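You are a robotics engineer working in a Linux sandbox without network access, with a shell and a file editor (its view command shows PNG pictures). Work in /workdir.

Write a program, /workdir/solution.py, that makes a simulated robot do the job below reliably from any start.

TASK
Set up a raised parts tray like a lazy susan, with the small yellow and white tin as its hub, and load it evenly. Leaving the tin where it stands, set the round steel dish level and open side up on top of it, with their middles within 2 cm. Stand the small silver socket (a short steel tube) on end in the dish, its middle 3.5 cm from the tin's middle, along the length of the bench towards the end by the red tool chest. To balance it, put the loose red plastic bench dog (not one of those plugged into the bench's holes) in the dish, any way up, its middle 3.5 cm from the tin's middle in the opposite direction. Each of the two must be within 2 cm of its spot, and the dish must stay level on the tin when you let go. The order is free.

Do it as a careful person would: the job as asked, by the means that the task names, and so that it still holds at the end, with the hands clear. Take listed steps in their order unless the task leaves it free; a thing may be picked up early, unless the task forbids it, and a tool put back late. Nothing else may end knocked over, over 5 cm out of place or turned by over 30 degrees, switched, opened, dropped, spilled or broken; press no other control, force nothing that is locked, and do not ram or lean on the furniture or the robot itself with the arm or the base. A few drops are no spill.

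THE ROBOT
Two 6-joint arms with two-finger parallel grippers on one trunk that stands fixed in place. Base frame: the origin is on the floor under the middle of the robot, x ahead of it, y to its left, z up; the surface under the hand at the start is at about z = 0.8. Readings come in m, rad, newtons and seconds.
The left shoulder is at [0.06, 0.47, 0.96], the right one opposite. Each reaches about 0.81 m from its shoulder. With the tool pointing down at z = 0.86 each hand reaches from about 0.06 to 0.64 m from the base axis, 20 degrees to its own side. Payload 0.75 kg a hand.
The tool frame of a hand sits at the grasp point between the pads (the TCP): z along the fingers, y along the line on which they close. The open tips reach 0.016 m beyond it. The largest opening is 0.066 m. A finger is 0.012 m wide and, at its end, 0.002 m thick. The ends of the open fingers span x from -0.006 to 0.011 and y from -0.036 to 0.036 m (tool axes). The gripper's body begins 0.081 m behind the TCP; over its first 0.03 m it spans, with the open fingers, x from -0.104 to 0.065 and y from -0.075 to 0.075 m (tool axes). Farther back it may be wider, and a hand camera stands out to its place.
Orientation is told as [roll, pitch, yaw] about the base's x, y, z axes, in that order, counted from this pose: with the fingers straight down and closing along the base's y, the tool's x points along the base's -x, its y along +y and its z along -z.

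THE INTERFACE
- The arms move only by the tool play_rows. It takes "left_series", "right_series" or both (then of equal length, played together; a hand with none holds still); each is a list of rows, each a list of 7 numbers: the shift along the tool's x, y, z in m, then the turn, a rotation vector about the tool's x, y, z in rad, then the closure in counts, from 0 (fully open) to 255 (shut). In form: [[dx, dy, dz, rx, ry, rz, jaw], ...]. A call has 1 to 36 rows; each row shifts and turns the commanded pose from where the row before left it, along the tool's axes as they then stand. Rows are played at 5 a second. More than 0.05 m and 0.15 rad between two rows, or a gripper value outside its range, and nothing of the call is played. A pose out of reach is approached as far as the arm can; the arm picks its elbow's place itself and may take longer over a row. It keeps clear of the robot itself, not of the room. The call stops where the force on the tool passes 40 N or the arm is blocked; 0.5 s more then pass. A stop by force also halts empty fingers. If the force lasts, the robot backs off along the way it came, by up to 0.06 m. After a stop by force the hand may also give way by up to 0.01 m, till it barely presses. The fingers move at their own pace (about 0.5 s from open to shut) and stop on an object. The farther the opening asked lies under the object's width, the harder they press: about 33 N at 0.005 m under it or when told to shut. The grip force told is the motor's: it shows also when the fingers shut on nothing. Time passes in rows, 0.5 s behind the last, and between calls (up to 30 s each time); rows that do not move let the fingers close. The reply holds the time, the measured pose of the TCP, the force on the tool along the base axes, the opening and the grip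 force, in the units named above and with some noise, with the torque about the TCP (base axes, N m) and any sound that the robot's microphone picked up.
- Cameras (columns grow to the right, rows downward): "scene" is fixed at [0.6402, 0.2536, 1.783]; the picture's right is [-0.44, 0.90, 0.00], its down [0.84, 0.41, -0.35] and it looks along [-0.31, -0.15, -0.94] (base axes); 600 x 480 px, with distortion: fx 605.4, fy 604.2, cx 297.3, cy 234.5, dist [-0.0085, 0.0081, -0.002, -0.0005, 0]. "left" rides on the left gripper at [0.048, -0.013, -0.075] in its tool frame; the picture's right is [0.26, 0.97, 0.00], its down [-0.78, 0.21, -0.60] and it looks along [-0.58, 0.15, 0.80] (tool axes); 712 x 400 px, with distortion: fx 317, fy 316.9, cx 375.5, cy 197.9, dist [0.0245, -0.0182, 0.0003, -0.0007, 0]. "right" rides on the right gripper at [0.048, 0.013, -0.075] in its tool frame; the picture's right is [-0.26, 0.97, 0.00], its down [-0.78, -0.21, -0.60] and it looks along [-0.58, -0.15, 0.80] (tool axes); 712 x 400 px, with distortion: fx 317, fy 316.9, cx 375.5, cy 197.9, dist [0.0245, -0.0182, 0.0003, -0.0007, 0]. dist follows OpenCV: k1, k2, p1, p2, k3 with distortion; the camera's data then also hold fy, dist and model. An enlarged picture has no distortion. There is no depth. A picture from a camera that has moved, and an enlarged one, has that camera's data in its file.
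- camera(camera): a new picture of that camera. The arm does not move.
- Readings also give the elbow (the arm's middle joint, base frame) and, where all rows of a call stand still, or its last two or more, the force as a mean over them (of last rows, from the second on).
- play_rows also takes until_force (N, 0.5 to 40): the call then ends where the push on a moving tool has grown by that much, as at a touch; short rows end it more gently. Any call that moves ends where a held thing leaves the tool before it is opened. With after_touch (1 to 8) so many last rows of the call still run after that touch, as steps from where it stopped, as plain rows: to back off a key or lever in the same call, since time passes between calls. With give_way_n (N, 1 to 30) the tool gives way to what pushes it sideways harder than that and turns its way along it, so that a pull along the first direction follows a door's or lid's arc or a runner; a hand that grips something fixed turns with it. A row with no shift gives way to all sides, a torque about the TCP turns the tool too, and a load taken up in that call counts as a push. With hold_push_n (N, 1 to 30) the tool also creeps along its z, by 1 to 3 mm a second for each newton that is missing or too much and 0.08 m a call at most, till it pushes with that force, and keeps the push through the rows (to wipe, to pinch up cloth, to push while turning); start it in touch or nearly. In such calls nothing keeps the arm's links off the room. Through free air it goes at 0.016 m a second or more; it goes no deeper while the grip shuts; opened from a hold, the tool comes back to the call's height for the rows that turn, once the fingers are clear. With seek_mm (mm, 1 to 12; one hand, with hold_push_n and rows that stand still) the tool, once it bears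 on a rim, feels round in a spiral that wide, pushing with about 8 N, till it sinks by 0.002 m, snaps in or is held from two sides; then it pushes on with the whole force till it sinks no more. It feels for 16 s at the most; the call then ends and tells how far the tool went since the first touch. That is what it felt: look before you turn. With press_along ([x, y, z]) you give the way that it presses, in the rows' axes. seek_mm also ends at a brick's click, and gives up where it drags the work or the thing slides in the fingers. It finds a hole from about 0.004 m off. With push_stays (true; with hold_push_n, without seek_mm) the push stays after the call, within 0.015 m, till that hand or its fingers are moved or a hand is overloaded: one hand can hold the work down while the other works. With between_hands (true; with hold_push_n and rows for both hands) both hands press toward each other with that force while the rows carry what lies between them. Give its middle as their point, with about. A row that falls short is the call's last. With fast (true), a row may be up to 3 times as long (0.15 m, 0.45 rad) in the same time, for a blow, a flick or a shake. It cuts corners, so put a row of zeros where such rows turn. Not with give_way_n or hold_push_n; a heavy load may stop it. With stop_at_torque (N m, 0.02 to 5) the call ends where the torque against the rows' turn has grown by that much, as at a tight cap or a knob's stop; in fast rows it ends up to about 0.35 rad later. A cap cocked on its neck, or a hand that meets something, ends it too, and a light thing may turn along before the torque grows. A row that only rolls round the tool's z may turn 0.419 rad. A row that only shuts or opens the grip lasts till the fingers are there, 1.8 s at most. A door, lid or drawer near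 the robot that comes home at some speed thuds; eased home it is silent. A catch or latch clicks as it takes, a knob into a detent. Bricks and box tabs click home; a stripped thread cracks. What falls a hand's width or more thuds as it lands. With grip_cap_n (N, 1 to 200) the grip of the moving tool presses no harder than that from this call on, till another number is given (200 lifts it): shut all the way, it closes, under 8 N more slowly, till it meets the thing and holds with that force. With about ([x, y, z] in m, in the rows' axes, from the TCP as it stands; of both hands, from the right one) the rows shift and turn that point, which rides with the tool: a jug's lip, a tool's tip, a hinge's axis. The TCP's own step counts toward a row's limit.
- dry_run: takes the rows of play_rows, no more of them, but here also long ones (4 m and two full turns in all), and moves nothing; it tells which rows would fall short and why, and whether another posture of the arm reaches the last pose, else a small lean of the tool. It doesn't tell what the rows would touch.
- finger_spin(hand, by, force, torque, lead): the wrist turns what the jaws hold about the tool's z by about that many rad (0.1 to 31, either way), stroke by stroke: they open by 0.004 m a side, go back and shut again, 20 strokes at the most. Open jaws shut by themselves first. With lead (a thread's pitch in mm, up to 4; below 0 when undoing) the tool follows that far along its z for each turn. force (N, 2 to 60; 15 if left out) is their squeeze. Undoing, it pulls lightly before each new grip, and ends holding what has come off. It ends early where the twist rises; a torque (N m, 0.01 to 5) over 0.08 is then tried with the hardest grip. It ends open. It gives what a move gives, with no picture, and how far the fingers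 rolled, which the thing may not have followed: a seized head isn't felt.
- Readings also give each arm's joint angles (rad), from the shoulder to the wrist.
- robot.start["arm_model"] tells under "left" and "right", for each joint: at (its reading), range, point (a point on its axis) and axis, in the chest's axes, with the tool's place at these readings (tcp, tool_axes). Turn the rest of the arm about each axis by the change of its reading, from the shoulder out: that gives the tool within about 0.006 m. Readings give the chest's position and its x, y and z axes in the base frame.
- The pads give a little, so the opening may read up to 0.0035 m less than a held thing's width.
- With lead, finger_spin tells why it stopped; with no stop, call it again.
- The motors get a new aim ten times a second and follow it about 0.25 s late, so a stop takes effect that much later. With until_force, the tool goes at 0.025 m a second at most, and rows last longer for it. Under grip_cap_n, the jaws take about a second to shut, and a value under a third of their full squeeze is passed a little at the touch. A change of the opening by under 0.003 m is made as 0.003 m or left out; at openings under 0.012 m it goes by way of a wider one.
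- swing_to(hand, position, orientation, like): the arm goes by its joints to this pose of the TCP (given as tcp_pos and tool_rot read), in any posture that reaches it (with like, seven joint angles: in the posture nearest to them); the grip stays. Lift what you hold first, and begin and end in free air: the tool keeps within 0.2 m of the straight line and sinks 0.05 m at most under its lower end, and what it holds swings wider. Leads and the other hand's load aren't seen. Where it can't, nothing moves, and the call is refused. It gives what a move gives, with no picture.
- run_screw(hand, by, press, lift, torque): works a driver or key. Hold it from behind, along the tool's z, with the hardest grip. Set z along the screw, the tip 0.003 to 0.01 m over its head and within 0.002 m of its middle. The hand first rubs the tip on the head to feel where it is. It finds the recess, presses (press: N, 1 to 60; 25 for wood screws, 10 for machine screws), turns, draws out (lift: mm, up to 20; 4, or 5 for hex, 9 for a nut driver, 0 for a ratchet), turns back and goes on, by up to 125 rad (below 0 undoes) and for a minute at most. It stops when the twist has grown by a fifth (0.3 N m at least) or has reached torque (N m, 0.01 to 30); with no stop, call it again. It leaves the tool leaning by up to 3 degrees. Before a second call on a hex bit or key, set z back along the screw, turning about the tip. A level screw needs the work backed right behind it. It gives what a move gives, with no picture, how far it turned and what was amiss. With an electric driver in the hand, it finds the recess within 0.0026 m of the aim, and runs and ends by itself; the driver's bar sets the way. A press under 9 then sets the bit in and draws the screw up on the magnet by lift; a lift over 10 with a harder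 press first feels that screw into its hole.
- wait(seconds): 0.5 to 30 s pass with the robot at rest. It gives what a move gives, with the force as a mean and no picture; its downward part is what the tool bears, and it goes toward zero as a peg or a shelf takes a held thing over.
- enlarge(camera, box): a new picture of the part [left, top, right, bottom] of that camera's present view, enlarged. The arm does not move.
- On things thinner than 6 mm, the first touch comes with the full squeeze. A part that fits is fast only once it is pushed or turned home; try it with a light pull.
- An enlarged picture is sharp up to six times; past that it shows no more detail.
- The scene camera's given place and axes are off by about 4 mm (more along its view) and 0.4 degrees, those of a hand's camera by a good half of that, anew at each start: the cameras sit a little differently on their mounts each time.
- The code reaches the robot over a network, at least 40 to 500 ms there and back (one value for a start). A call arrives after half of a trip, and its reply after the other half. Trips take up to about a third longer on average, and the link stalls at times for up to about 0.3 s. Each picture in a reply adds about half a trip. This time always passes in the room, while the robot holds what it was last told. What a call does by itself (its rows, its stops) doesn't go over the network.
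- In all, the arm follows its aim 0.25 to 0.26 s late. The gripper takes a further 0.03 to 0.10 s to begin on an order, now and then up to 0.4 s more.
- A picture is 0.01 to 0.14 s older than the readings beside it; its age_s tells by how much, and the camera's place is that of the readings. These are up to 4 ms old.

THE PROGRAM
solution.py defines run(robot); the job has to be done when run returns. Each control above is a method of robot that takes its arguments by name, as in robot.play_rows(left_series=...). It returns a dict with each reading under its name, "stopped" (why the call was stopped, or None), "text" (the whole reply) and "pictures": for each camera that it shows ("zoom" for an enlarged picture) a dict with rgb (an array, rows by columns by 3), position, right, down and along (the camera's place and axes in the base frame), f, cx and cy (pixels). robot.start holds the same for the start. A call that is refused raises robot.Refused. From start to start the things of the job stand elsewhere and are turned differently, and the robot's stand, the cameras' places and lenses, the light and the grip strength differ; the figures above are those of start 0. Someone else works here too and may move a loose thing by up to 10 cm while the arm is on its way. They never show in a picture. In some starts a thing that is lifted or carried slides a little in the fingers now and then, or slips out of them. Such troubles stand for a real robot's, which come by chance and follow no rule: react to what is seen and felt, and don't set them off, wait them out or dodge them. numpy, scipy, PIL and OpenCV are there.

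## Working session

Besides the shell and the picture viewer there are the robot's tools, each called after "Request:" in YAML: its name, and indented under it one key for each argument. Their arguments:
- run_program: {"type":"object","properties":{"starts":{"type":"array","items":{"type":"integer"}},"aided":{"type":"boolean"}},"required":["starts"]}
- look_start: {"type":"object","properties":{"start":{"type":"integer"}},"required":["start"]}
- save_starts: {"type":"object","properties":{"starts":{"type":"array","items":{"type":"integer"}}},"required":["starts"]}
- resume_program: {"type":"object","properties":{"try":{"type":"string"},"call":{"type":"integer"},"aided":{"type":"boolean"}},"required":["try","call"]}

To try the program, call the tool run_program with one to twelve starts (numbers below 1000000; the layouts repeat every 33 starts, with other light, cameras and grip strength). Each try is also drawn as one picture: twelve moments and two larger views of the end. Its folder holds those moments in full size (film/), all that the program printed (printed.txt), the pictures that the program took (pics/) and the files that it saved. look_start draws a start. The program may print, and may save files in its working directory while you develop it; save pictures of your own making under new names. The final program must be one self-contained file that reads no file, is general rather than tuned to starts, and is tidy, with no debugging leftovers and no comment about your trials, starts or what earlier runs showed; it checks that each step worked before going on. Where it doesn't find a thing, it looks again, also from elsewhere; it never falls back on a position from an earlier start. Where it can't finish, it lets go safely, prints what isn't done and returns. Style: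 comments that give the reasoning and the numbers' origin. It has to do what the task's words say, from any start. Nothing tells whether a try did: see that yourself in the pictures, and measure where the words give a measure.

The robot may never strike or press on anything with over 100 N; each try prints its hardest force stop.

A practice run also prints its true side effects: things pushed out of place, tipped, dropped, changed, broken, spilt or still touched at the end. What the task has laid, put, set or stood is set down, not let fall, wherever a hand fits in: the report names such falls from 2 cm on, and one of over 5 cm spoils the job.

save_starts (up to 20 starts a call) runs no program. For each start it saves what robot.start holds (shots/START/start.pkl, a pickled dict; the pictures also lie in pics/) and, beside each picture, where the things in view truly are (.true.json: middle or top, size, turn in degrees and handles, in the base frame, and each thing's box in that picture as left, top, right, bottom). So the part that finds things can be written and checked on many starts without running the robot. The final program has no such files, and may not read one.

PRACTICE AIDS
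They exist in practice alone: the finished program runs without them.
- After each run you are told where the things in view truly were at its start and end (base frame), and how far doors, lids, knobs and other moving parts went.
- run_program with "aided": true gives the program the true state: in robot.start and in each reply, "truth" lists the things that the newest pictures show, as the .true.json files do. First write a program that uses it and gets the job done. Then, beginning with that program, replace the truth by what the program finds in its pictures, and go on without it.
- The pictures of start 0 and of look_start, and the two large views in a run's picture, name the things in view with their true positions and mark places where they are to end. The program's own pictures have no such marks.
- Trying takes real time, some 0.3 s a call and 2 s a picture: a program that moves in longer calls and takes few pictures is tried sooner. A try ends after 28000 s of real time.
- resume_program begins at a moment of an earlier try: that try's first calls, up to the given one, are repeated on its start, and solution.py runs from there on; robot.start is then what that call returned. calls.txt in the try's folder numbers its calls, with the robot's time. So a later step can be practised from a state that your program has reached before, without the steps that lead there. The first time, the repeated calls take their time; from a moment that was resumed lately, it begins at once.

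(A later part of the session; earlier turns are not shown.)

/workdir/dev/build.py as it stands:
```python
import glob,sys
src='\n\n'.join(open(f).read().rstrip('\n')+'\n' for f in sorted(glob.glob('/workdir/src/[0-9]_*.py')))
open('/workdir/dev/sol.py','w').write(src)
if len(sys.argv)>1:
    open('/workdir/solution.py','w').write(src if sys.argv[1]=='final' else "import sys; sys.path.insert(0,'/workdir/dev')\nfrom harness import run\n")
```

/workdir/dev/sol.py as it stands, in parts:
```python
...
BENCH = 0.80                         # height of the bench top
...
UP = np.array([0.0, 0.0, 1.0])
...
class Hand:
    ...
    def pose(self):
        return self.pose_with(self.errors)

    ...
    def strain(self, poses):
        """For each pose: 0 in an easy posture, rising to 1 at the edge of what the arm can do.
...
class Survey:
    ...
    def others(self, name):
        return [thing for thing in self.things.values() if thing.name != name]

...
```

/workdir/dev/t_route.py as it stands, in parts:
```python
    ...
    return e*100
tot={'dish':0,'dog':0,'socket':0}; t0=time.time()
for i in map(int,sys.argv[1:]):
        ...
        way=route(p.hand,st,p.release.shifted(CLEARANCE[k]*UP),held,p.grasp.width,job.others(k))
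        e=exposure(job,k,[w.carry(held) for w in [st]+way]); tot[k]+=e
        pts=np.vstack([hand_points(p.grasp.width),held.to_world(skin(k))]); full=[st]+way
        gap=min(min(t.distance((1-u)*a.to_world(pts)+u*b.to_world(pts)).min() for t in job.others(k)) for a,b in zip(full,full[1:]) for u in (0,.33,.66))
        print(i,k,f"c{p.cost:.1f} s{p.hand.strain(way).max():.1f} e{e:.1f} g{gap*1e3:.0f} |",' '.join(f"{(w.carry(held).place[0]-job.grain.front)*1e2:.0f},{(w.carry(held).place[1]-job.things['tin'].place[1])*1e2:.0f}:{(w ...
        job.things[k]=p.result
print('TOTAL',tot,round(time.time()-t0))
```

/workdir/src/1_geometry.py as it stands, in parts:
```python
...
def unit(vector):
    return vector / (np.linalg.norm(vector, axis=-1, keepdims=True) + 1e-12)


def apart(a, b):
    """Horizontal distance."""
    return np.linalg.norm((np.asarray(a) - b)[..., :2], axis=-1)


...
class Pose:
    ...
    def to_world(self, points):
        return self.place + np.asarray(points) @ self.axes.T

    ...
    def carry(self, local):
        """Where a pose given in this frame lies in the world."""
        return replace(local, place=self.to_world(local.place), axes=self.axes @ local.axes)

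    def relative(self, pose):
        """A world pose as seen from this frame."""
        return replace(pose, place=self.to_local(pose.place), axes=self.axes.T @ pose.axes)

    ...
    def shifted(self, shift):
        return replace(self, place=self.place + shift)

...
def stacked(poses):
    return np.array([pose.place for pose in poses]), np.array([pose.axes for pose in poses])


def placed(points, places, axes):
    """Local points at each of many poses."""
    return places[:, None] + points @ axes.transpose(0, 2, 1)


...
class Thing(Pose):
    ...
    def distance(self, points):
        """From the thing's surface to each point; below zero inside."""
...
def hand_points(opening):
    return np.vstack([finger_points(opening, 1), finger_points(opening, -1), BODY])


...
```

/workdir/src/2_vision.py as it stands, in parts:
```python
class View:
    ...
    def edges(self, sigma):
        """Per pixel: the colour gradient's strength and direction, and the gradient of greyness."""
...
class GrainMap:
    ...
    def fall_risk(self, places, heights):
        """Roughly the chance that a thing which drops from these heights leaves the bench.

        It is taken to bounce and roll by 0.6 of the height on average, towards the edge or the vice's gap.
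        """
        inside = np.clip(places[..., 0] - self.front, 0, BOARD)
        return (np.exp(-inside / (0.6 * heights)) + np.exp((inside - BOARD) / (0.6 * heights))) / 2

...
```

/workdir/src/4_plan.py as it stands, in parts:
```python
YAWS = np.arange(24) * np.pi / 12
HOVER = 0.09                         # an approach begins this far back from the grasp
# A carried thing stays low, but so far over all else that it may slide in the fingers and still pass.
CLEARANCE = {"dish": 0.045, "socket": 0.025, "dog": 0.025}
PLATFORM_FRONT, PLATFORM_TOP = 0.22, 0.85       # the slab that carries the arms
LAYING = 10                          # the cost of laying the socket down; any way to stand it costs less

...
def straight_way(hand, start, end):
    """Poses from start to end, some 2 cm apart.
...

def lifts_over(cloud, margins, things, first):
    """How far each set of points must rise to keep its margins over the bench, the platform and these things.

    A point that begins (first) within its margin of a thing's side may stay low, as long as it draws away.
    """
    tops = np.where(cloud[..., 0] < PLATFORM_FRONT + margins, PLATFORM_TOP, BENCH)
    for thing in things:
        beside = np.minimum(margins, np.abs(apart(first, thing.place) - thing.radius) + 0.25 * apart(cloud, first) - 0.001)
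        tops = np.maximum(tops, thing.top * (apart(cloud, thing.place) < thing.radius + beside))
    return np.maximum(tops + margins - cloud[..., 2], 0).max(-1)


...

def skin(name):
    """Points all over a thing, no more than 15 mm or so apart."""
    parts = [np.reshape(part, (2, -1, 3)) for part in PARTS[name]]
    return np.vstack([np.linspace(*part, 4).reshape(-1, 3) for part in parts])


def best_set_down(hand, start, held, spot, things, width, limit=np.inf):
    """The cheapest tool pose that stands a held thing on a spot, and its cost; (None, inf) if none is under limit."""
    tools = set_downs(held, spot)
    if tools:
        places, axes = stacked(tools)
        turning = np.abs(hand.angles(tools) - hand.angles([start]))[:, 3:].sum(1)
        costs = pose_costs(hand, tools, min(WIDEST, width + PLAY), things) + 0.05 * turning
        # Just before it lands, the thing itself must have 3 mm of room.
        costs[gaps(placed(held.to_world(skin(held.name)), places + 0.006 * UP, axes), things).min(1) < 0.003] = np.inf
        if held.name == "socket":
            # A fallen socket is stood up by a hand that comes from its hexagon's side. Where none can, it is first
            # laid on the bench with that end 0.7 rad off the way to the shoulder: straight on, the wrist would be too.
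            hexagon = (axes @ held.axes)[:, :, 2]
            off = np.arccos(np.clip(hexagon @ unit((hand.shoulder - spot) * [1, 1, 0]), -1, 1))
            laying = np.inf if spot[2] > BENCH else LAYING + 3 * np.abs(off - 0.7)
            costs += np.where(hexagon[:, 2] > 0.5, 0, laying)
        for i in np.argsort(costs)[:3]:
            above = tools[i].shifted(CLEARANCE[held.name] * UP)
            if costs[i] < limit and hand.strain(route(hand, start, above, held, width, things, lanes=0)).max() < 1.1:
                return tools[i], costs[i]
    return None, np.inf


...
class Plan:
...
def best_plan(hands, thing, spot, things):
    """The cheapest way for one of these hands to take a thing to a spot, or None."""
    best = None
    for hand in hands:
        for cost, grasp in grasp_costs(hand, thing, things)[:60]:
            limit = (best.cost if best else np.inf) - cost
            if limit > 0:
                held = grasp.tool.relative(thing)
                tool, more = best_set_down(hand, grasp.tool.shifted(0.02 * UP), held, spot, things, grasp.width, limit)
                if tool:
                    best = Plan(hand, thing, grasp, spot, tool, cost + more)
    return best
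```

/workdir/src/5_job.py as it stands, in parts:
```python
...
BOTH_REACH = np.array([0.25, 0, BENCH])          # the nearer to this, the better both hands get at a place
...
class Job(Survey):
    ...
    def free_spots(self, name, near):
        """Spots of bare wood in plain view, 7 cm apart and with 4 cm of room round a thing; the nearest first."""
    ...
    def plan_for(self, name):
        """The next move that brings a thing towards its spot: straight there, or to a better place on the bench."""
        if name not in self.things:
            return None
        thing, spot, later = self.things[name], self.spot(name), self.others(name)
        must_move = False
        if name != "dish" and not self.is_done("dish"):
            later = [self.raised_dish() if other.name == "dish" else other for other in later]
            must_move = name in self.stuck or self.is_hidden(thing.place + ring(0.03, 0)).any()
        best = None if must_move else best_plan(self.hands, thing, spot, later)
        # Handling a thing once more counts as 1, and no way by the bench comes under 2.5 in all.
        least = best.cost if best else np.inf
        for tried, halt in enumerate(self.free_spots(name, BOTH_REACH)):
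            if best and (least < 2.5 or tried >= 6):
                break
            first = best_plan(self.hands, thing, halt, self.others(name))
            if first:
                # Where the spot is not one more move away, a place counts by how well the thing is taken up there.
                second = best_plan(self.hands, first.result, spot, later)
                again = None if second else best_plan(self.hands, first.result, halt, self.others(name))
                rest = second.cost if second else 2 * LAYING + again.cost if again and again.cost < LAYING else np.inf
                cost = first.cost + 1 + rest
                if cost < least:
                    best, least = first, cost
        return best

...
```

```bash
cd /workdir && python - <<'E'
s=open('src/4_plan.py').read()
a=s.index('def lifts_over('); b=s.index('def skin(')
new='''def raised(way, points, margins, things, start):
    """The way lifted so that these points of the tool keep their margins over the bench, the platform and things.

    A point that starts within its margin of a thing's side may stay low, as long as it draws away.
    """
    cloud, first = placed(points, *stacked(way)), start.to_world(points)
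    tops = np.where(cloud[..., 0] < PLATFORM_FRONT + margins, PLATFORM_TOP, BENCH)
    for thing in things:
        beside = np.abs(apart(first, thing.place) - thing.radius) - 0.001 + 0.25 * apart(cloud, first)
        tops = np.maximum(tops, thing.top * (apart(cloud, thing.place) < thing.radius + np.minimum(beside, margins)))
    need = np.maximum(tops + margins - cloud[..., 2], 0).max(1)
    heights = stacked(way)[0][:, 2] + need
    # Rise a step early and sink a step late, and by no more than 3 cm a step.
    steps = np.abs(np.arange(len(way)) - np.arange(len(way))[:, None])
    need = np.max(need - 0.03 * np.maximum(steps - 1, 0), 1)
    return [pose.shifted(lift * UP) for pose, lift in zip(way, need)]


def carrying_cost(hand, way, held, things):
    """The length of a way, with each stretch weighted by what a slip there would do; and the arm's strain."""
    places = placed(held.place[None], *stacked(way))[:, 0]
    risk = hand.grain.fall_risk(places, placed(held.points, *stacked(way))[..., 2].min(1) - BENCH)
    for thing in things:
        if thing.name == "dish":
            risk[apart(places, thing.place) < FLOOR_RADIUS] *= 0.2           # it would mostly catch the thing
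    lengths = np.linalg.norm(np.diff(places, axis=0), axis=1)
    return lengths @ (0.03 + (risk[1:] + risk[:-1]) / 2) + 0.1 * np.sum(np.maximum(hand.strain(way) - 0.6, 0) ** 2)


def route(hand, start, end, held, opening, things, swerves=SWERVES):
    """Poses from start to end that rise no more than needed to clear things.

    A carried thing may slip out anywhere, and should then stay on the bench. So it keeps low,
    and swerves from the straight way to go round things and to stay off the edges.
    """
    way, points = straight_way(hand, start, end), hand_points(opening)
    if not held:                         # 3 cm from everything, as the hand cuts corners at speed
        return raised(way, points, 0.03, things, start) + [end]
    load = held.to_world(skin(held.name))
    margins = np.repeat([0.015, 0.025, CLEARANCE[held.name]], [len(points) - len(BODY), len(BODY), len(load)])
    carried = [pose.carry(held) for pose in way]
    places, sinks = stacked(carried)[0], np.array([thing.foot for thing in carried])
    sinks -= sinks[[0, -1]].min()
    sinks[[0, -1]] = 0
    leeway = np.minimum(apart(places, places[0]), apart(places, places[-1]))
    aside = unit(np.cross(UP, places[-1] - places[0]))
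    ways = [[pose.shifted(np.clip(swerve, -most, most) * aside - sink * UP) for pose, most, sink in zip(way, leeway, sinks)]
            for swerve in swerves]
    ways = [raised(way, np.vstack([points, load]), margins, things, start) + [end] for way in ways]
    return min(ways, key=lambda way: carrying_cost(hand, [start] + way, held, things))


'''
s=s[:a]+new+s[b:]
s=s.replace("things, lanes=0))","things, [0]))").replace("HOVER = 0.09 ","SWERVES = np.linspace(-0.105, 0.105, 15)\nHOVER = 0.09 ")
open('src/4_plan.py','w').write(s)
s=open('src/2_vision.py').read()
s=s.replace('''        inside = np.clip(places[..., 0] - self.front, 0, BOARD)
        return (np.exp(-inside / (0.6 * heights)) + np.exp((inside - BOARD) / (0.6 * heights))) / 2''','''        inside, roll = np.clip(places[..., 0] - self.front, 0, BOARD), 0.6 * np.maximum(heights, 0.01)
        return (np.exp(-inside / roll) + np.exp((inside - BOARD) / roll)) / 2''')
open('src/2_vision.py','w').write(s)
E
sed -n '/^def raised/,/^def carrying/p' src/4_plan.py | head -5; echo
```

```text
def raised(way, points, margins, things, start):
    """The way lifted so that these points of the tool keep their margins over the bench, the platform and things.

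    A point that starts within its margin of a thing's side may stay low, as long as it draws away.
    """
```

```bash
cd /workdir && python - <<'E'
s=open('src/4_plan.py').read()
old=s[s.index("    need = np.maximum(tops + margins - cloud[..., 2], 0).max(1)"):s.index("def carrying_cost(")]
new='''    heights = stacked(way)[0][:, 2]
    needed = heights + np.maximum(tops + margins - cloud[..., 2], 0).max(1)
    # Rise a step early and sink a step late, and by no more than 3 cm a step.
    steps = np.abs(np.arange(len(way)) - np.arange(len(way))[:, None])
    lifts = np.max(needed - 0.03 * np.maximum(steps - 1, 0), 1) - heights
    return [pose.shifted(lift * UP) for pose, lift in zip(way, lifts)]


'''
open('src/4_plan.py','w').write(s.replace(old,new))
s=open('dev/t_route.py').read()
s=s.replace("        print(i,k,","        g0=min(t.distance(st.to_world(pts)).min() for t in job.others(k))\n        print(i,k,").replace("g{gap*1e3:.0f} |","g{gap*1e3:.0f}/{g0*1e3:.0f} |")
open('dev/t_route.py','w').write(s)
E
python dev/build.py; (SOL=sol_v2 python dev/t_route.py $(seq 0 32) > /tmp/r_old.txt 2>&1 & python dev/t_route.py $(seq 0 32) > /tmp/r_new.txt 2>&1; wait); tail -1 /tmp/r_old.txt; tail -1 /tmp/r_new.txt; python - <<'E'
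import collections
def rd(f):
    d=collections.defaultdict(list)
    for l in open(f):
        if '|' in l:
            h=l.split('|')[0].split(); 
            if h[1]!='dish' or float(h[3][1:])>.6: d[int(h[0])].append(' '.join([h[1][:3]]+h[3:]))
    return d
a,b=rd('/tmp/r_old.txt'),rd('/tmp/r_new.txt')
for i in range(33): print(i,'old',' | '.join(a[i])); print(i,'new',' | '.join(b[i]))
E
```

```text
TOTAL {'dish': np.float64(115.2178231533857), 'dog': np.float64(90.89297628920137), 'socket': np.float64(144.15125307634963)} 136
TOTAL {'dish': np.float64(107.94743678379628), 'dog': np.float64(86.47774644656612), 'socket': np.float64(142.46964375908053)} 113
0 old dog s0.7 e2.9 g25/58 | soc s1.1 e4.2 g27/116
0 new dog s0.7 e2.6 g24/58 | soc s1.1 e16.0 g24/35
1 old dog s0.1 e0.0 g38/38 | dog s0.6 e2.4 g25/76 | soc s0.5 e6.0 g24/26
1 new dog s0.0 e0.0 g38/38 | dog s0.5 e2.3 g24/76 | soc s0.5 e5.4 g24/26
2 old dog s0.5 e2.5 g25/55 | soc s0.8 e3.4 g30/143
2 new dog s0.5 e2.4 g24/55 | soc s0.8 e3.3 g25/143
3 old dog s0.2 e0.6 g17/17 | dog s0.4 e2.4 g25/70 | soc s0.8 e3.8 g25/93
3 new dog s0.0 e0.0 g17/17 | dog s0.4 e2.3 g24/70 | soc s1.0 e3.6 g25/93
4 old dog s0.5 e2.4 g25/143 | soc s0.5 e3.5 g16/16
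4 new dog s0.5 e2.5 g24/143 | soc s0.5 e3.6 g16/16
5 old dog s0.0 e2.5 g25/84 | soc s0.0 e3.4 g25/80
5 new dog s0.0 e2.5 g24/84 | soc s0.0 e3.6 g25/80
6 old dis s1.0 e5.8 g48/111 | dog s0.0 e2.7 g24/42 | soc s0.6 e3.5 g26/43
6 new dis s0.9 e3.2 g45/111 | dog s0.0 e2.5 g24/42 | soc s0.6 e3.6 g25/43
7 old dog s0.2 e0.0 g39/39 | dog s0.4 e2.3 g25/68 | soc s0.8 e3.3 g29/165
7 new dog s0.2 e0.0 g39/39 | dog s0.4 e2.4 g24/68 | soc s0.9 e3.2 g25/165
8 old dog s0.0 e2.3 g25/77 | soc s0.3 e3.3 g29/79
8 new dog s0.0 e2.4 g24/77 | soc s0.4 e3.3 g25/79
9 old soc s0.1 e0.1 g30/61 | dog s1.0 e2.3 g25/60 | soc s0.5 e4.5 g18/18
9 new soc s0.1 e0.0 g30/61 | dog s0.7 e2.7 g24/60 | soc s0.7 e4.0 g18/18
10 old dog s0.2 e2.5 g25/36 | soc s0.2 e3.1 g25/140
10 new dog s0.0 e2.5 g24/36 | soc s0.3 e2.8 g24/140
11 old dog s0.0 e2.5 g25/47 | soc s0.5 e3.3 g25/112
11 new dog s0.0 e2.4 g24/47 | soc s0.6 e3.4 g25/112
12 old dog s0.0 e2.8 g25/51 | soc s0.0 e3.3 g23/24
12 new dog s0.0 e2.7 g24/51 | soc s0.0 e3.5 g24/24
13 old soc s0.0 e0.2 g77/77 | dog s0.6 e2.5 g25/240 | soc s0.4 e3.8 g22/22
13 new soc s0.0 e0.1 g77/77 | dog s0.6 e2.3 g24/240 | soc s0.4 e4.2 g22/22
14 old dog s0.1 e2.2 g25/38 | soc s0.7 e3.0 g26/166
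14 new dog s0.1 e2.3 g24/38 | soc s1.0 e2.9 g25/166
15 old soc s0.2 e4.9 g25/40 | dog s0.0 e2.8 g25/133 | soc s0.0 e2.8 g25/47
15 new soc s0.0 e0.9 g19/40 | dog s0.0 e2.8 g24/133 | soc s0.6 e2.9 g24/47
16 old dog s0.4 e2.4 g25/164 | soc s0.4 e2.9 g27/31
16 new dog s0.4 e2.5 g24/164 | soc s0.5 e3.1 g25/31
17 old dog s0.1 e2.3 g28/45 | dog s0.1 e2.7 g25/89 | soc s0.0 e4.3 g25/26
17 new dog s0.1 e1.5 g28/45 | dog s0.1 e3.1 g24/89 | soc s0.0 e3.6 g25/26
18 old dog s0.0 e2.6 g25/142 | soc s0.1 e3.4 g25/163
18 new dog s0.0 e2.8 g24/142 | soc s0.2 e3.6 g26/163
19 old soc s0.2 e0.2 g24/32 | dog s0.4 e2.2 g25/72 | soc s0.1 e4.1 g24/24
19 new soc s0.2 e0.1 g26/32 | dog s0.4 e2.2 g24/72 | soc s0.0 e3.5 g24/24
20 old dog s0.0 e2.4 g25/46 | soc s0.2 e7.2 g27/27
20 new dog s0.0 e2.5 g24/46 | soc s0.2 e5.3 g25/27
21 old soc s0.0 e0.3 g18/18 | dog s0.5 e3.1 g25/165 | soc s0.6 e4.7 g8/8
21 new soc s0.0 e0.1 g18/18 | dog s0.5 e3.5 g24/165 | soc s0.6 e4.7 g8/8
22 old dog s0.1 e2.7 g25/112 | soc s0.5 e4.2 g26/45
22 new dog s0.0 e2.4 g24/112 | soc s0.4 e4.3 g25/45
23 old soc s0.0 e0.5 g25/62 | dog s0.6 e3.4 g25/55 | soc s0.4 e3.2 g22/41
23 new soc s0.0 e0.2 g32/62 | dog s0.6 e3.2 g24/55 | soc s0.4 e3.7 g24/41
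24 old dis s0.8 e6.3 g48/132 | dog s0.0 e2.8 g25/147 | soc s0.0 e8.4 g25/28
24 new dis s0.8 e3.7 g45/132 | dog s0.0 e2.6 g24/147 | soc s0.0 e7.1 g25/28
25 old dog s0.0 e3.0 g25/38 | soc s0.0 e3.2 g25/71
25 new dog s0.0 e3.4 g24/38 | soc s0.0 e3.2 g29/71
26 old dog s0.1 e0.0 g41/41 | soc s0.1 e0.6 g15/41 | dog s0.6 e2.5 g25/67 | soc s0.0 e3.3 g13/13
26 new dog s0.1 e0.0 g41/41 | soc s0.1 e0.2 g16/41 | dog s0.5 e2.4 g24/67 | soc s0.0 e2.9 g13/13
27 old dog s0.3 e3.5 g25/89 | soc s0.9 e3.1 g28/153
27 new dog s0.3 e2.7 g24/89 | soc s1.0 e3.3 g25/153
28 old soc s0.1 e2.3 g20/36 | dog s0.0 e2.4 g25/136 | soc s0.0 e4.4 g25/40
28 new soc s0.1 e0.4 g18/36 | dog s0.0 e2.2 g24/136 | soc s0.0 e4.5 g25/40
29 old soc s0.3 e2.7 g27/30 | dog s0.5 e2.4 g25/71 | soc s0.2 e3.9 g16/16
29 new soc s0.3 e2.5 g25/30 | dog s0.4 e2.6 g24/71 | soc s0.3 e4.0 g16/16
30 old dog s0.0 e0.2 g20/20 | dog s0.0 e2.3 g25/58 | soc s0.2 e6.3 g24/24
30 new dog s0.0 e0.0 g20/20 | dog s0.0 e2.3 g24/58 | soc s0.2 e4.7 g24/24
31 old soc s0.2 e0.4 g31/62 | dog s0.7 e2.4 g23/54 | soc s0.4 e4.2 g18/20
31 new soc s0.2 e0.2 g25/62 | dog s0.7 e2.3 g24/54 | soc s0.3 e3.7 g17/20
32 old dog s0.0 e3.0 g18/18 | dog s0.1 e2.2 g25/41 | soc s0.3 e3.0 g29/74
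32 new dog s0.0 e0.3 g16/18 | dog s0.1 e2.3 g24/41 | soc s0.4 e3.2 g25/74
```

```bash
cd /workdir && python - <<'E'
def sub(path,old,new):
    s=open(path).read(); assert s.count(old)==1,(path,old,s.count(old)); open(path,'w').write(s.replace(old,new))
sub('src/4_plan.py','''                    best = Plan(hand, thing, grasp, spot, tool, cost + more)
    return best''','''                    best = Plan(hand, thing, grasp, spot, tool, cost + more)
    if best:
        start, held = best.grasp.tool.shifted(0.02 * UP), best.grasp.tool.relative(thing)
        way = route(best.hand, start, best.release.shifted(CLEARANCE[thing.name] * UP), held, best.grasp.width, things)
        best.cost += carrying_cost(best.hand, [start] + way, held, things)
    return best''')
sub('src/4_plan.py',"return lengths @ (0.03 + (risk[1:] + risk[:-1]) / 2) + 0.1 * np.sum(np.maximum(hand.strain(way) - 0.6, 0) ** 2)",
 "return lengths @ (1.5 + 60 * (risk[1:] + risk[:-1]) / 2) + 3 * np.sum(np.maximum(hand.strain(way) - 0.6, 0) ** 2)")
sub('src/4_plan.py',"LAYING = 10 ","LAYING = 30 ")
sub('src/5_job.py',"least < 2.5 or","least < 4.5 or")
sub('src/5_job.py',"self.free_spots(name, BOTH_REACH)","self.free_spots(name, [self.grain.front + float(__import__('os').environ.get('HX',0)), 0, BENCH])")
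s=open('dev/t_route.py').read()
s=s.replace("tot[k]+=e","tot[k]+=e; tot['moves']+=1; tot['strain']+=max(p.hand.strain(way).max()-.6,0)").replace("'socket':0}","'socket':0,'moves':0,'strain':0}").replace("tot,round","{k:round(float(v),1) for k,v in tot.items()},round")
open('dev/t_route.py','w').write(s)
E
python dev/build.py; (HX=0 python dev/t_route.py $(seq 0 32) > /tmp/r_a.txt 2>&1 & HX=0.11 python dev/t_route.py $(seq 0 32) > /tmp/r_b.txt 2>&1; wait); tail -1 /tmp/r_a.txt; tail -1 /tmp/r_b.txt; cat > /tmp/cmp.py <<'E'
import collections,sys
def rd(f):
    d=collections.defaultdict(list)
    for l in open(f):
        if '|' in l:
            h=l.split('|')[0].split(); 
            if h[1]!='dish' or float(h[3][1:])>.6: d[int(h[0])].append(' '.join([h[1][:3]]+h[2:5]+([l.split()[-1]] if l.split()[-1][-2]==':' else [])))
    return d
D=[rd(f) for f in sys.argv[1:]]
for i in range(33):
    for k,d in enumerate(D): print(i,'abc'[k],' | '.join(d[i]))
E
python /tmp/cmp.py /tmp/r_a.txt /tmp/r_b.txt
```

```text
TOTAL {'dish': 108.0, 'dog': 85.1, 'socket': 128.0, 'moves': 117.0, 'strain': 3.3} 231
TOTAL {'dish': 108.0, 'dog': 85.0, 'socket': 128.1, 'moves': 117.0, 'strain': 2.9} 220
0 a dog c3.5 s0.7 e2.6 | soc c1.1 s0.2 e0.2 5,-15:3 | soc c4.8 s0.9 e4.3
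0 b dog c3.5 s0.7 e2.6 | soc c1.1 s0.2 e0.2 5,-19:3 | soc c5.2 s0.9 e4.0
1 a dog c0.9 s0.0 e0.0 13,-17:3 | dog c3.1 s0.5 e2.3 | soc c4.9 s0.5 e5.4
1 b dog c1.0 s0.0 e0.0 15,-15:3 | dog c3.2 s0.5 e2.4 | soc c4.9 s0.5 e5.3
2 a dog c2.8 s0.5 e2.4 | soc c4.0 s0.8 e3.3
2 b dog c2.8 s0.5 e2.4 | soc c4.0 s0.8 e3.3
3 a dog c0.9 s0.0 e0.0 13,-14:3 | dog c3.0 s0.4 e2.3 | soc c5.3 s1.0 e3.6
3 b dog c0.9 s0.0 e0.0 13,-14:3 | dog c3.0 s0.4 e2.3 | soc c5.3 s1.0 e3.6
4 a dog c3.1 s0.5 e2.5 | soc c4.5 s0.5 e3.6
4 b dog c3.1 s0.5 e2.5 | soc c4.5 s0.5 e3.6
5 a dog c2.7 s0.0 e2.5 | soc c3.2 s0.0 e3.6
5 b dog c2.7 s0.0 e2.5 | soc c3.2 s0.0 e3.6
6 a dis c5.1 s0.9 e3.2 | dog c2.8 s0.0 e2.5 | soc c3.5 s0.6 e3.6
6 b dis c5.1 s0.9 e3.2 | dog c2.8 s0.0 e2.5 | soc c3.5 s0.6 e3.6
7 a dog c1.1 s0.2 e0.0 18,-13:3 | dog c3.0 s0.4 e2.4 | soc c5.3 s0.9 e3.2
7 b dog c1.1 s0.2 e0.0 18,-13:3 | dog c3.0 s0.4 e2.4 | soc c5.3 s0.9 e3.2
8 a dog c2.7 s0.0 e2.4 | soc c3.4 s0.4 e3.3
8 b dog c2.7 s0.0 e2.4 | soc c3.4 s0.4 e3.3
9 a soc c0.9 s0.1 e0.0 5,-15:3 | dog c4.4 s0.7 e2.7 | soc c3.9 s0.7 e4.0
9 b soc c0.9 s0.1 e0.0 7,-17:3 | dog c4.4 s0.7 e2.7 | soc c3.4 s0.3 e3.7
10 a dog c2.8 s0.0 e2.5 | soc c3.5 s0.3 e2.8
10 b dog c2.8 s0.0 e2.5 | soc c3.5 s0.3 e2.8
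11 a dog c2.5 s0.0 e2.4 | soc c3.6 s0.6 e3.4
11 b dog c2.5 s0.0 e2.4 | soc c3.6 s0.6 e3.4
12 a dog c2.7 s0.0 e2.7 | soc c3.1 s0.0 e3.5
12 b dog c2.7 s0.0 e2.7 | soc c3.1 s0.0 e3.5
13 a soc c1.0 s0.0 e0.1 4,-10:3 | dog c4.3 s0.6 e2.3 | soc c4.5 s0.4 e4.2
13 b soc c1.0 s0.0 e0.1 4,-10:3 | dog c4.3 s0.6 e2.3 | soc c4.5 s0.4 e4.2
14 a dog c3.2 s0.1 e2.3 | soc c4.7 s1.0 e2.9
14 b dog c3.2 s0.1 e2.3 | soc c4.7 s1.0 e2.9
15 a soc c1.8 s0.0 e0.9 5,16:3 | dog c2.9 s0.0 e2.8 | soc c2.7 s0.6 e2.9
15 b soc c1.4 s0.0 e0.6 7,12:3 | dog c2.9 s0.0 e2.8 | soc c2.8 s0.4 e2.6
16 a dog c3.1 s0.4 e2.5 | soc c4.4 s0.5 e3.1
16 b dog c3.1 s0.4 e2.5 | soc c4.4 s0.5 e3.1
17 a dog c1.3 s0.0 e0.1 17,14:3 | dog c2.9 s0.3 e2.8 | soc c3.2 s0.0 e3.6
17 b dog c1.2 s0.0 e0.0 15,14:3 | dog c2.9 s0.2 e2.6 | soc c3.2 s0.0 e3.6
18 a dog c2.9 s0.0 e2.8 | soc c3.4 s0.2 e3.6
18 b dog c2.9 s0.0 e2.8 | soc c3.4 s0.2 e3.6
19 a soc c1.1 s0.2 e0.1 5,-13:3 | dog c3.2 s0.4 e2.2 | soc c3.1 s0.0 e3.5
19 b soc c1.1 s0.2 e0.1 5,-13:3 | dog c3.2 s0.4 e2.2 | soc c3.1 s0.0 e3.5
20 a dog c2.7 s0.0 e2.5 | soc c4.8 s0.2 e5.3
20 b dog c2.7 s0.0 e2.5 | soc c4.8 s0.2 e5.3
21 a soc c0.8 s0.0 e0.0 10,-19:3 | dog c5.2 s0.5 e3.5 | soc c4.1 s0.7 e3.4
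21 b soc c1.0 s0.0 e0.1 4,-19:3 | dog c5.2 s0.5 e3.5 | soc c4.2 s0.3 e4.0
22 a dog c3.3 s0.0 e2.4 | soc c5.1 s0.4 e4.3
22 b dog c3.3 s0.0 e2.4 | soc c5.1 s0.4 e4.3
23 a soc c1.0 s0.0 e0.2 5,-11:3 | dog c4.2 s0.6 e3.2 | soc c4.0 s0.4 e3.7
23 b soc c0.9 s0.0 e0.2 9,-11:3 | dog c4.2 s0.6 e3.2 | soc c3.7 s0.5 e2.9
24 a dis c4.5 s0.8 e3.7 | dog c2.9 s0.0 e2.6 | soc c5.2 s0.0 e7.0
24 b dis c4.5 s0.8 e3.7 | dog c2.9 s0.0 e2.6 | soc c5.2 s0.0 e7.0
25 a dog c3.1 s0.0 e3.4 | soc c3.1 s0.0 e3.2
25 b dog c3.1 s0.0 e3.4 | soc c3.1 s0.0 e3.2
26 a dog c1.2 s0.1 e0.0 21,-13:2 | soc c2.3 s0.3 e0.6 11,-19:3 | dog c3.3 s0.5 e2.8 | soc c5.0 s0.6 e3.7
26 b dog c1.2 s0.1 e0.0 19,-13:2 | soc c1.4 s0.1 e0.3 23,5:3 | dog c3.4 s0.5 e2.8 | soc c3.2 s0.3 e3.2
27 a dog c3.3 s0.3 e2.7 | soc c4.9 s1.0 e3.3
27 b dog c3.3 s0.3 e2.7 | soc c4.9 s1.0 e3.3
28 a soc c1.3 s0.1 e0.4 4,-12:3 | dog c2.5 s0.0 e2.2 | soc c3.9 s0.0 e4.5
28 b soc c1.3 s0.1 e0.4 4,-12:3 | dog c2.5 s0.0 e2.2 | soc c3.9 s0.0 e4.5
29 a soc c1.8 s0.2 e0.4 5,-24:3 | dog c3.6 s0.4 e2.6 | soc c4.6 s0.8 e3.4
29 b soc c2.9 s0.3 e2.5 7,-16:3 | dog c3.6 s0.4 e2.6 | soc c3.6 s0.3 e3.8
30 a dog c0.8 s0.0 e0.0 11,-17:3 | dog c2.6 s0.0 e2.3 | soc c4.4 s0.2 e4.7
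30 b dog c0.8 s0.0 e0.0 11,-17:3 | dog c2.6 s0.0 e2.3 | soc c4.4 s0.2 e4.7
31 a soc c1.5 s0.2 e0.2 5,-14:3 | dog c4.3 s0.7 e2.3 | soc c3.5 s0.3 e3.7
31 b soc c1.5 s0.2 e0.2 5,-14:3 | dog c4.3 s0.7 e2.3 | soc c3.5 s0.3 e3.7
32 a dog c1.3 s0.0 e0.3 13,-15:3 | dog c2.6 s0.1 e2.3 | soc c3.5 s0.4 e3.2
32 b dog c1.3 s0.0 e0.3 11,-15:3 | dog c2.5 s0.1 e2.3 | soc c3.5 s0.4 e3.2
```

```bash
cd /workdir && head -5 solution.py && cp dev/final_v2.py solution.py && md5sum solution.py && diff -ru src_v2 src
```

```text
import sys; sys.path.insert(0,'/workdir/dev')
from harness import run
939ec9ee28412f79e6bbb3deebd50e21  solution.py
diff -ru src_v2/1_geometry.py src/1_geometry.py
--- src_v2/1_geometry.py	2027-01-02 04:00:14.013996054 +0000
+++ src/1_geometry.py	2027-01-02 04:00:14.082691050 +0000
@@ -21,6 +21,7 @@
 from scipy.spatial.transform import Rotation
 
 BENCH = 0.80                         # height of the bench top
+BOARD = 0.27                         # width of its front board, from the edge to the vice's gap
 UP = np.array([0.0, 0.0, 1.0])
 FINGERS_DOWN = np.diag([-1.0, 1.0, -1.0])    # the tool's axes at roll = pitch = yaw = 0
 
@@ -198,6 +199,11 @@
         return self.points[:, 2].max()
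 
     @property
+    def radius(self):
+        """As seen from above."""
+        return apart(self.points, self.place).max()
+
+    @property
     def is_raised(self):
         """Whether it stands on the tin or in the dish."""
         return self.foot > BENCH + 0.005
diff -ru src_v2/2_vision.py src/2_vision.py
--- src_v2/2_vision.py	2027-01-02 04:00:14.017053264 +0000
+++ src/2_vision.py	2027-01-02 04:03:20.781311792 +0000
@@ -336,6 +336,7 @@
     def __init__(self):
         self.grain = np.zeros(self.SHAPE, np.float32)
         self.known = np.zeros(self.SHAPE, bool)
+        self.front = None                # the x of the bench's edge
 
     def flatten(self, view, low, high):
         """A view's grain between two corner cells, freed of the light; and where it is wood."""
@@ -362,6 +363,16 @@
             window = np.s_[low[0]:high[0], low[1]:high[1]]
             np.copyto(self.grain[window], grain, where=wood & ~self.known[window])
             self.known[window] |= wood
+            length = self.known.sum(1)
+            self.front = self.CORNER[0] + self.STEP * np.argmax(length > 0.4 * length.max())
+
+    def fall_risk(self, places, heights):
+        """Roughly the chance that a thing which drops from these heights leaves the bench.
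+
+        It is taken to bounce and roll by 0.6 of the height on average, towards the edge or the vice's gap.
+        """
+        inside, roll = np.clip(places[..., 0] - self.front, 0, BOARD), 0.6 * np.maximum(heights, 0.01)
+        return (np.exp(-inside / roll) + np.exp((inside - BOARD) / roll)) / 2
 
     def matches(self, view, reach):
         """Pairs of places: where the view puts a patch of wood, and where the map has it."""
diff -ru src_v2/4_plan.py src/4_plan.py
--- src_v2/4_plan.py	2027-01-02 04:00:14.017259724 +0000
+++ src/4_plan.py	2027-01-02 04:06:26.391201578 +0000
@@ -1,10 +1,10 @@
 YAWS = np.arange(24) * np.pi / 12
+SWERVES = np.linspace(-0.105, 0.105, 15)
 HOVER = 0.09                         # an approach begins this far back from the grasp
 # A carried thing stays low, but so far over all else that it may slide in the fingers and still pass.
 CLEARANCE = {"dish": 0.045, "socket": 0.025, "dog": 0.025}
 PLATFORM_FRONT, PLATFORM_TOP = 0.22, 0.85       # the slab that carries the arms
-MID_BOARD = 0.39, 0.44               # this strip is about 10 cm from the bench's edge and from the vice's gap
-LAYING = 10                          # the cost of laying the socket down; any way to stand it costs less
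+LAYING = 30                          # the cost of laying the socket down; any way to stand it costs less
 
 
 @dataclass
@@ -111,13 +111,11 @@
     return costs
 
 
-def route(hand, start, end, held, opening, things, bow=1.0):
-    """Poses from start to end that rise no more than needed to clear things.
+def straight_way(hand, start, end):
+    """Poses from start to end, some 2 cm apart.
 
-    Seen from above, the wrist goes straight, which keeps it within reach. The tool's slant
-    changes evenly and apart from its yaw, so that a carried thing stays upright. Where it can, that
-    thing keeps low and over the middle of the board, so that it stays on the bench if it falls.
-    bow: the share of the swerve to that middle that is made; it is cut down where it strains the arm.
+    The wrist goes straight, which keeps it within reach. The tool's slant changes
+    evenly and apart from its yaw, so that a carried thing stays upright.
     """
     ends = []
     for pose, angles in zip((start, end), hand.angles([start, end])):
@@ -127,33 +125,59 @@
         ends.append(np.r_[pose.backed(WRIST).place, yaw, turn_vector(turn(-yaw * UP) @ pose.axes @ FINGERS_DOWN)])
     change = np.abs(ends[1] - ends[0])
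     count = int(max(np.linalg.norm(change[:3]) / 0.02, change[3:].sum() / 0.12)) + 2
-    way = [Pose(x[:3], turn(x[3] * UP) @ turn(x[4:]) @ FINGERS_DOWN).backed(-WRIST) for x in np.linspace(*ends, count)]
+    return [Pose(x[:3], turn(x[3] * UP) @ turn(x[4:]) @ FINGERS_DOWN).backed(-WRIST) for x in np.linspace(*ends, count)]
+
+
+def raised(way, points, margins, things, start):
+    """The way lifted so that these points of the tool keep their margins over the bench, the platform and things.
 
-    # The hand keeps 3 cm from everything, as it cuts corners at speed. Fingers that hold a thing stay lower.
-    points = hand_points(opening)
-    margins = np.r_[np.full(len(points) - len(BODY), 0.015 if held else 0.03), np.full(len(BODY), 0.025 if held else 0.03)]
-    need = np.zeros(count)
-    if held:
-        carried = [pose.carry(held) for pose in way]
-        places, feet = stacked(carried)[0], np.array([thing.foot for thing in carried])
-        leeway = np.minimum(apart(places, places[0]), apart(places, places[-1]))
-        inward = bow * np.clip(np.clip(places[:, 0], *MID_BOARD) - places[:, 0], -leeway, leeway)
-        excess = feet - feet[[0, -1]].min()
-        way = [pose.shifted([shift, 0, -height]) for pose, shift, height in zip(way, inward, excess)]
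-        need[[0, -1]] = excess[[0, -1]]
-        margins = np.r_[margins, np.full(len(skin(held.name)), CLEARANCE[held.name] - 0.001)]
-        points = np.vstack([points, held.to_world(skin(held.name))])
-    lifts = np.arange(0, 0.2, 0.01)
-    cloud = placed(points, *stacked(way))
-    blocked = np.array([(gaps(cloud + lift * UP, things) < margins).any(1) for lift in lifts])
-    need = np.maximum(need, np.max(blocked * (lifts[:, None] + 0.01), 0))
+    A point that starts within its margin of a thing's side may stay low, as long as it draws away.
+    """
+    cloud, first = placed(points, *stacked(way)), start.to_world(points)
+    tops = np.where(cloud[..., 0] < PLATFORM_FRONT + margins, PLATFORM_TOP, BENCH)
+    for thing in things:
+        beside = np.abs(apart(first, thing.place) - thing.radius) - 0.001 + 0.25 * apart(cloud, first)
+        tops = np.maximum(tops, thing.top * (apart(cloud, thing.place) < thing.radius + np.minimum(beside, margins)))
+    heights = stacked(way)[0][:, 2]
+    needed = heights + np.maximum(tops + margins - cloud[..., 2], 0).max(1)
     # Rise a step early and sink a step late, and by no more than 3 cm a step.
-    steps = np.abs(np.arange(count) - np.arange(count)[:, None])
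-    need = np.max(need - 0.03 * np.maximum(steps - 1, 0), 1)
-    way = [pose.shifted(lift * UP) for pose, lift in zip(way, need)] + [end]
-    if held and bow and hand.strain(way).max() > 0.6:
-        return route(hand, start, end, held, opening, things, bow - 0.5)
-    return way
+    steps = np.abs(np.arange(len(way)) - np.arange(len(way))[:, None])
+    lifts = np.max(needed - 0.03 * np.maximum(steps - 1, 0), 1) - heights
+    return [pose.shifted(lift * UP) for pose, lift in zip(way, lifts)]
+
+
+def carrying_cost(hand, way, held, things):
+    """The length of a way, with each stretch weighted by what a slip there would do; and the arm's strain."""
+    places = placed(held.place[None], *stacked(way))[:, 0]
+    risk = hand.grain.fall_risk(places, placed(held.points, *stacked(way))[..., 2].min(1) - BENCH)
+    for thing in things:
+        if thing.name == "dish":
+            risk[apart(places, thing.place) < FLOOR_RADIUS] *= 0.2           # it would mostly catch the thing
+    lengths = np.linalg.norm(np.diff(places, axis=0), axis=1)
+    return lengths @ (1.5 + 60 * (risk[1:] + risk[:-1]) / 2) + 3 * np.sum(np.maximum(hand.strain(way) - 0.6, 0) ** 2)
+
+
+def route(hand, start, end, held, opening, things, swerves=SWERVES):
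+    """Poses from start to end that rise no more than needed to clear things.
+
+    A carried thing may slip out anywhere, and should then stay on the bench. So it keeps low,
+    and swerves from the straight way to go round things and to stay off the edges.
+    """
+    way, points = straight_way(hand, start, end), hand_points(opening)
+    if not held:                         # 3 cm from everything, as the hand cuts corners at speed
+        return raised(way, points, 0.03, things, start) + [end]
+    load = held.to_world(skin(held.name))
+    margins = np.repeat([0.015, 0.025, CLEARANCE[held.name]], [len(points) - len(BODY), len(BODY), len(load)])
+    carried = [pose.carry(held) for pose in way]
+    places, sinks = stacked(carried)[0], np.array([thing.foot for thing in carried])
+    sinks -= sinks[[0, -1]].min()
+    sinks[[0, -1]] = 0
+    leeway = np.minimum(apart(places, places[0]), apart(places, places[-1]))
+    aside = unit(np.cross(UP, places[-1] - places[0]))
+    ways = [[pose.shifted(np.clip(swerve, -most, most) * aside - sink * UP) for pose, most, sink in zip(way, leeway, sinks)]
+            for swerve in swerves]
+    ways = [raised(way, np.vstack([points, load]), margins, things, start) + [end] for way in ways]
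+    return min(ways, key=lambda way: carrying_cost(hand, [start] + way, held, things))
 
 
 def skin(name):
@@ -180,7 +204,7 @@
             costs += np.where(hexagon[:, 2] > 0.5, 0, laying)
         for i in np.argsort(costs)[:3]:
             above = tools[i].shifted(CLEARANCE[held.name] * UP)
-            if costs[i] < limit and hand.strain(route(hand, start, above, held, width, things)).max() < 1.1:
+            if costs[i] < limit and hand.strain(route(hand, start, above, held, width, things, [0])).max() < 1.1:
                 return tools[i], costs[i]
     return None, np.inf
 
@@ -226,4 +250,8 @@
                 tool, more = best_set_down(hand, grasp.tool.shifted(0.02 * UP), held, spot, things, grasp.width, limit)
                 if tool:
                     best = Plan(hand, thing, grasp, spot, tool, cost + more)
+    if best:
+        start, held = best.grasp.tool.shifted(0.02 * UP), best.grasp.tool.relative(thing)
+        way = route(best.hand, start, best.release.shifted(CLEARANCE[thing.name] * UP), held, best.grasp.width, things)
+        best.cost += carrying_cost(best.hand, [start] + way, held, things)
     return best
diff -ru src_v2/5_job.py src/5_job.py
--- src_v2/5_job.py	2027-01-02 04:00:14.016983204 +0000
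+++ src/5_job.py	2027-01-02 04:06:26.392117468 +0000
@@ -215,7 +215,7 @@
         discs = spots[:, None] + np.vstack([ring(r, 0) for r in np.linspace(0, radius, 4)])
         keep = (self.grain.is_wood(discs).mean(1) > 0.97) & ~self.is_hidden(discs).any(1)
         for thing in self.others(name) + [self.raised_dish()]:
-            keep &= apart(spots, thing.place) > radius + 0.04 + apart(thing.points, thing.place).max()
+            keep &= apart(spots, thing.place) > radius + 0.04 + thing.radius
         chosen = []
         for spot in sorted(spots[keep], key=lambda spot: apart(spot, near)):
             if all(apart(spot, other) > 0.07 for other in chosen):
@@ -240,8 +240,8 @@
         best = None if must_move else best_plan(self.hands, thing, spot, later)
         # Handling a thing once more counts as 1, and no way by the bench comes under 2.5 in all.
         least = best.cost if best else np.inf
-        for tried, halt in enumerate(self.free_spots(name, BOTH_REACH)):
-            if best and (least < 2.5 or tried >= 6):
+        for tried, halt in enumerate(self.free_spots(name, [self.grain.front + float(__import__('os').environ.get('HX',0)), 0, BENCH])):
+            if best and (least < 4.5 or tried >= 6):
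                 break
             first = best_plan(self.hands, thing, halt, self.others(name))
             if first:
```

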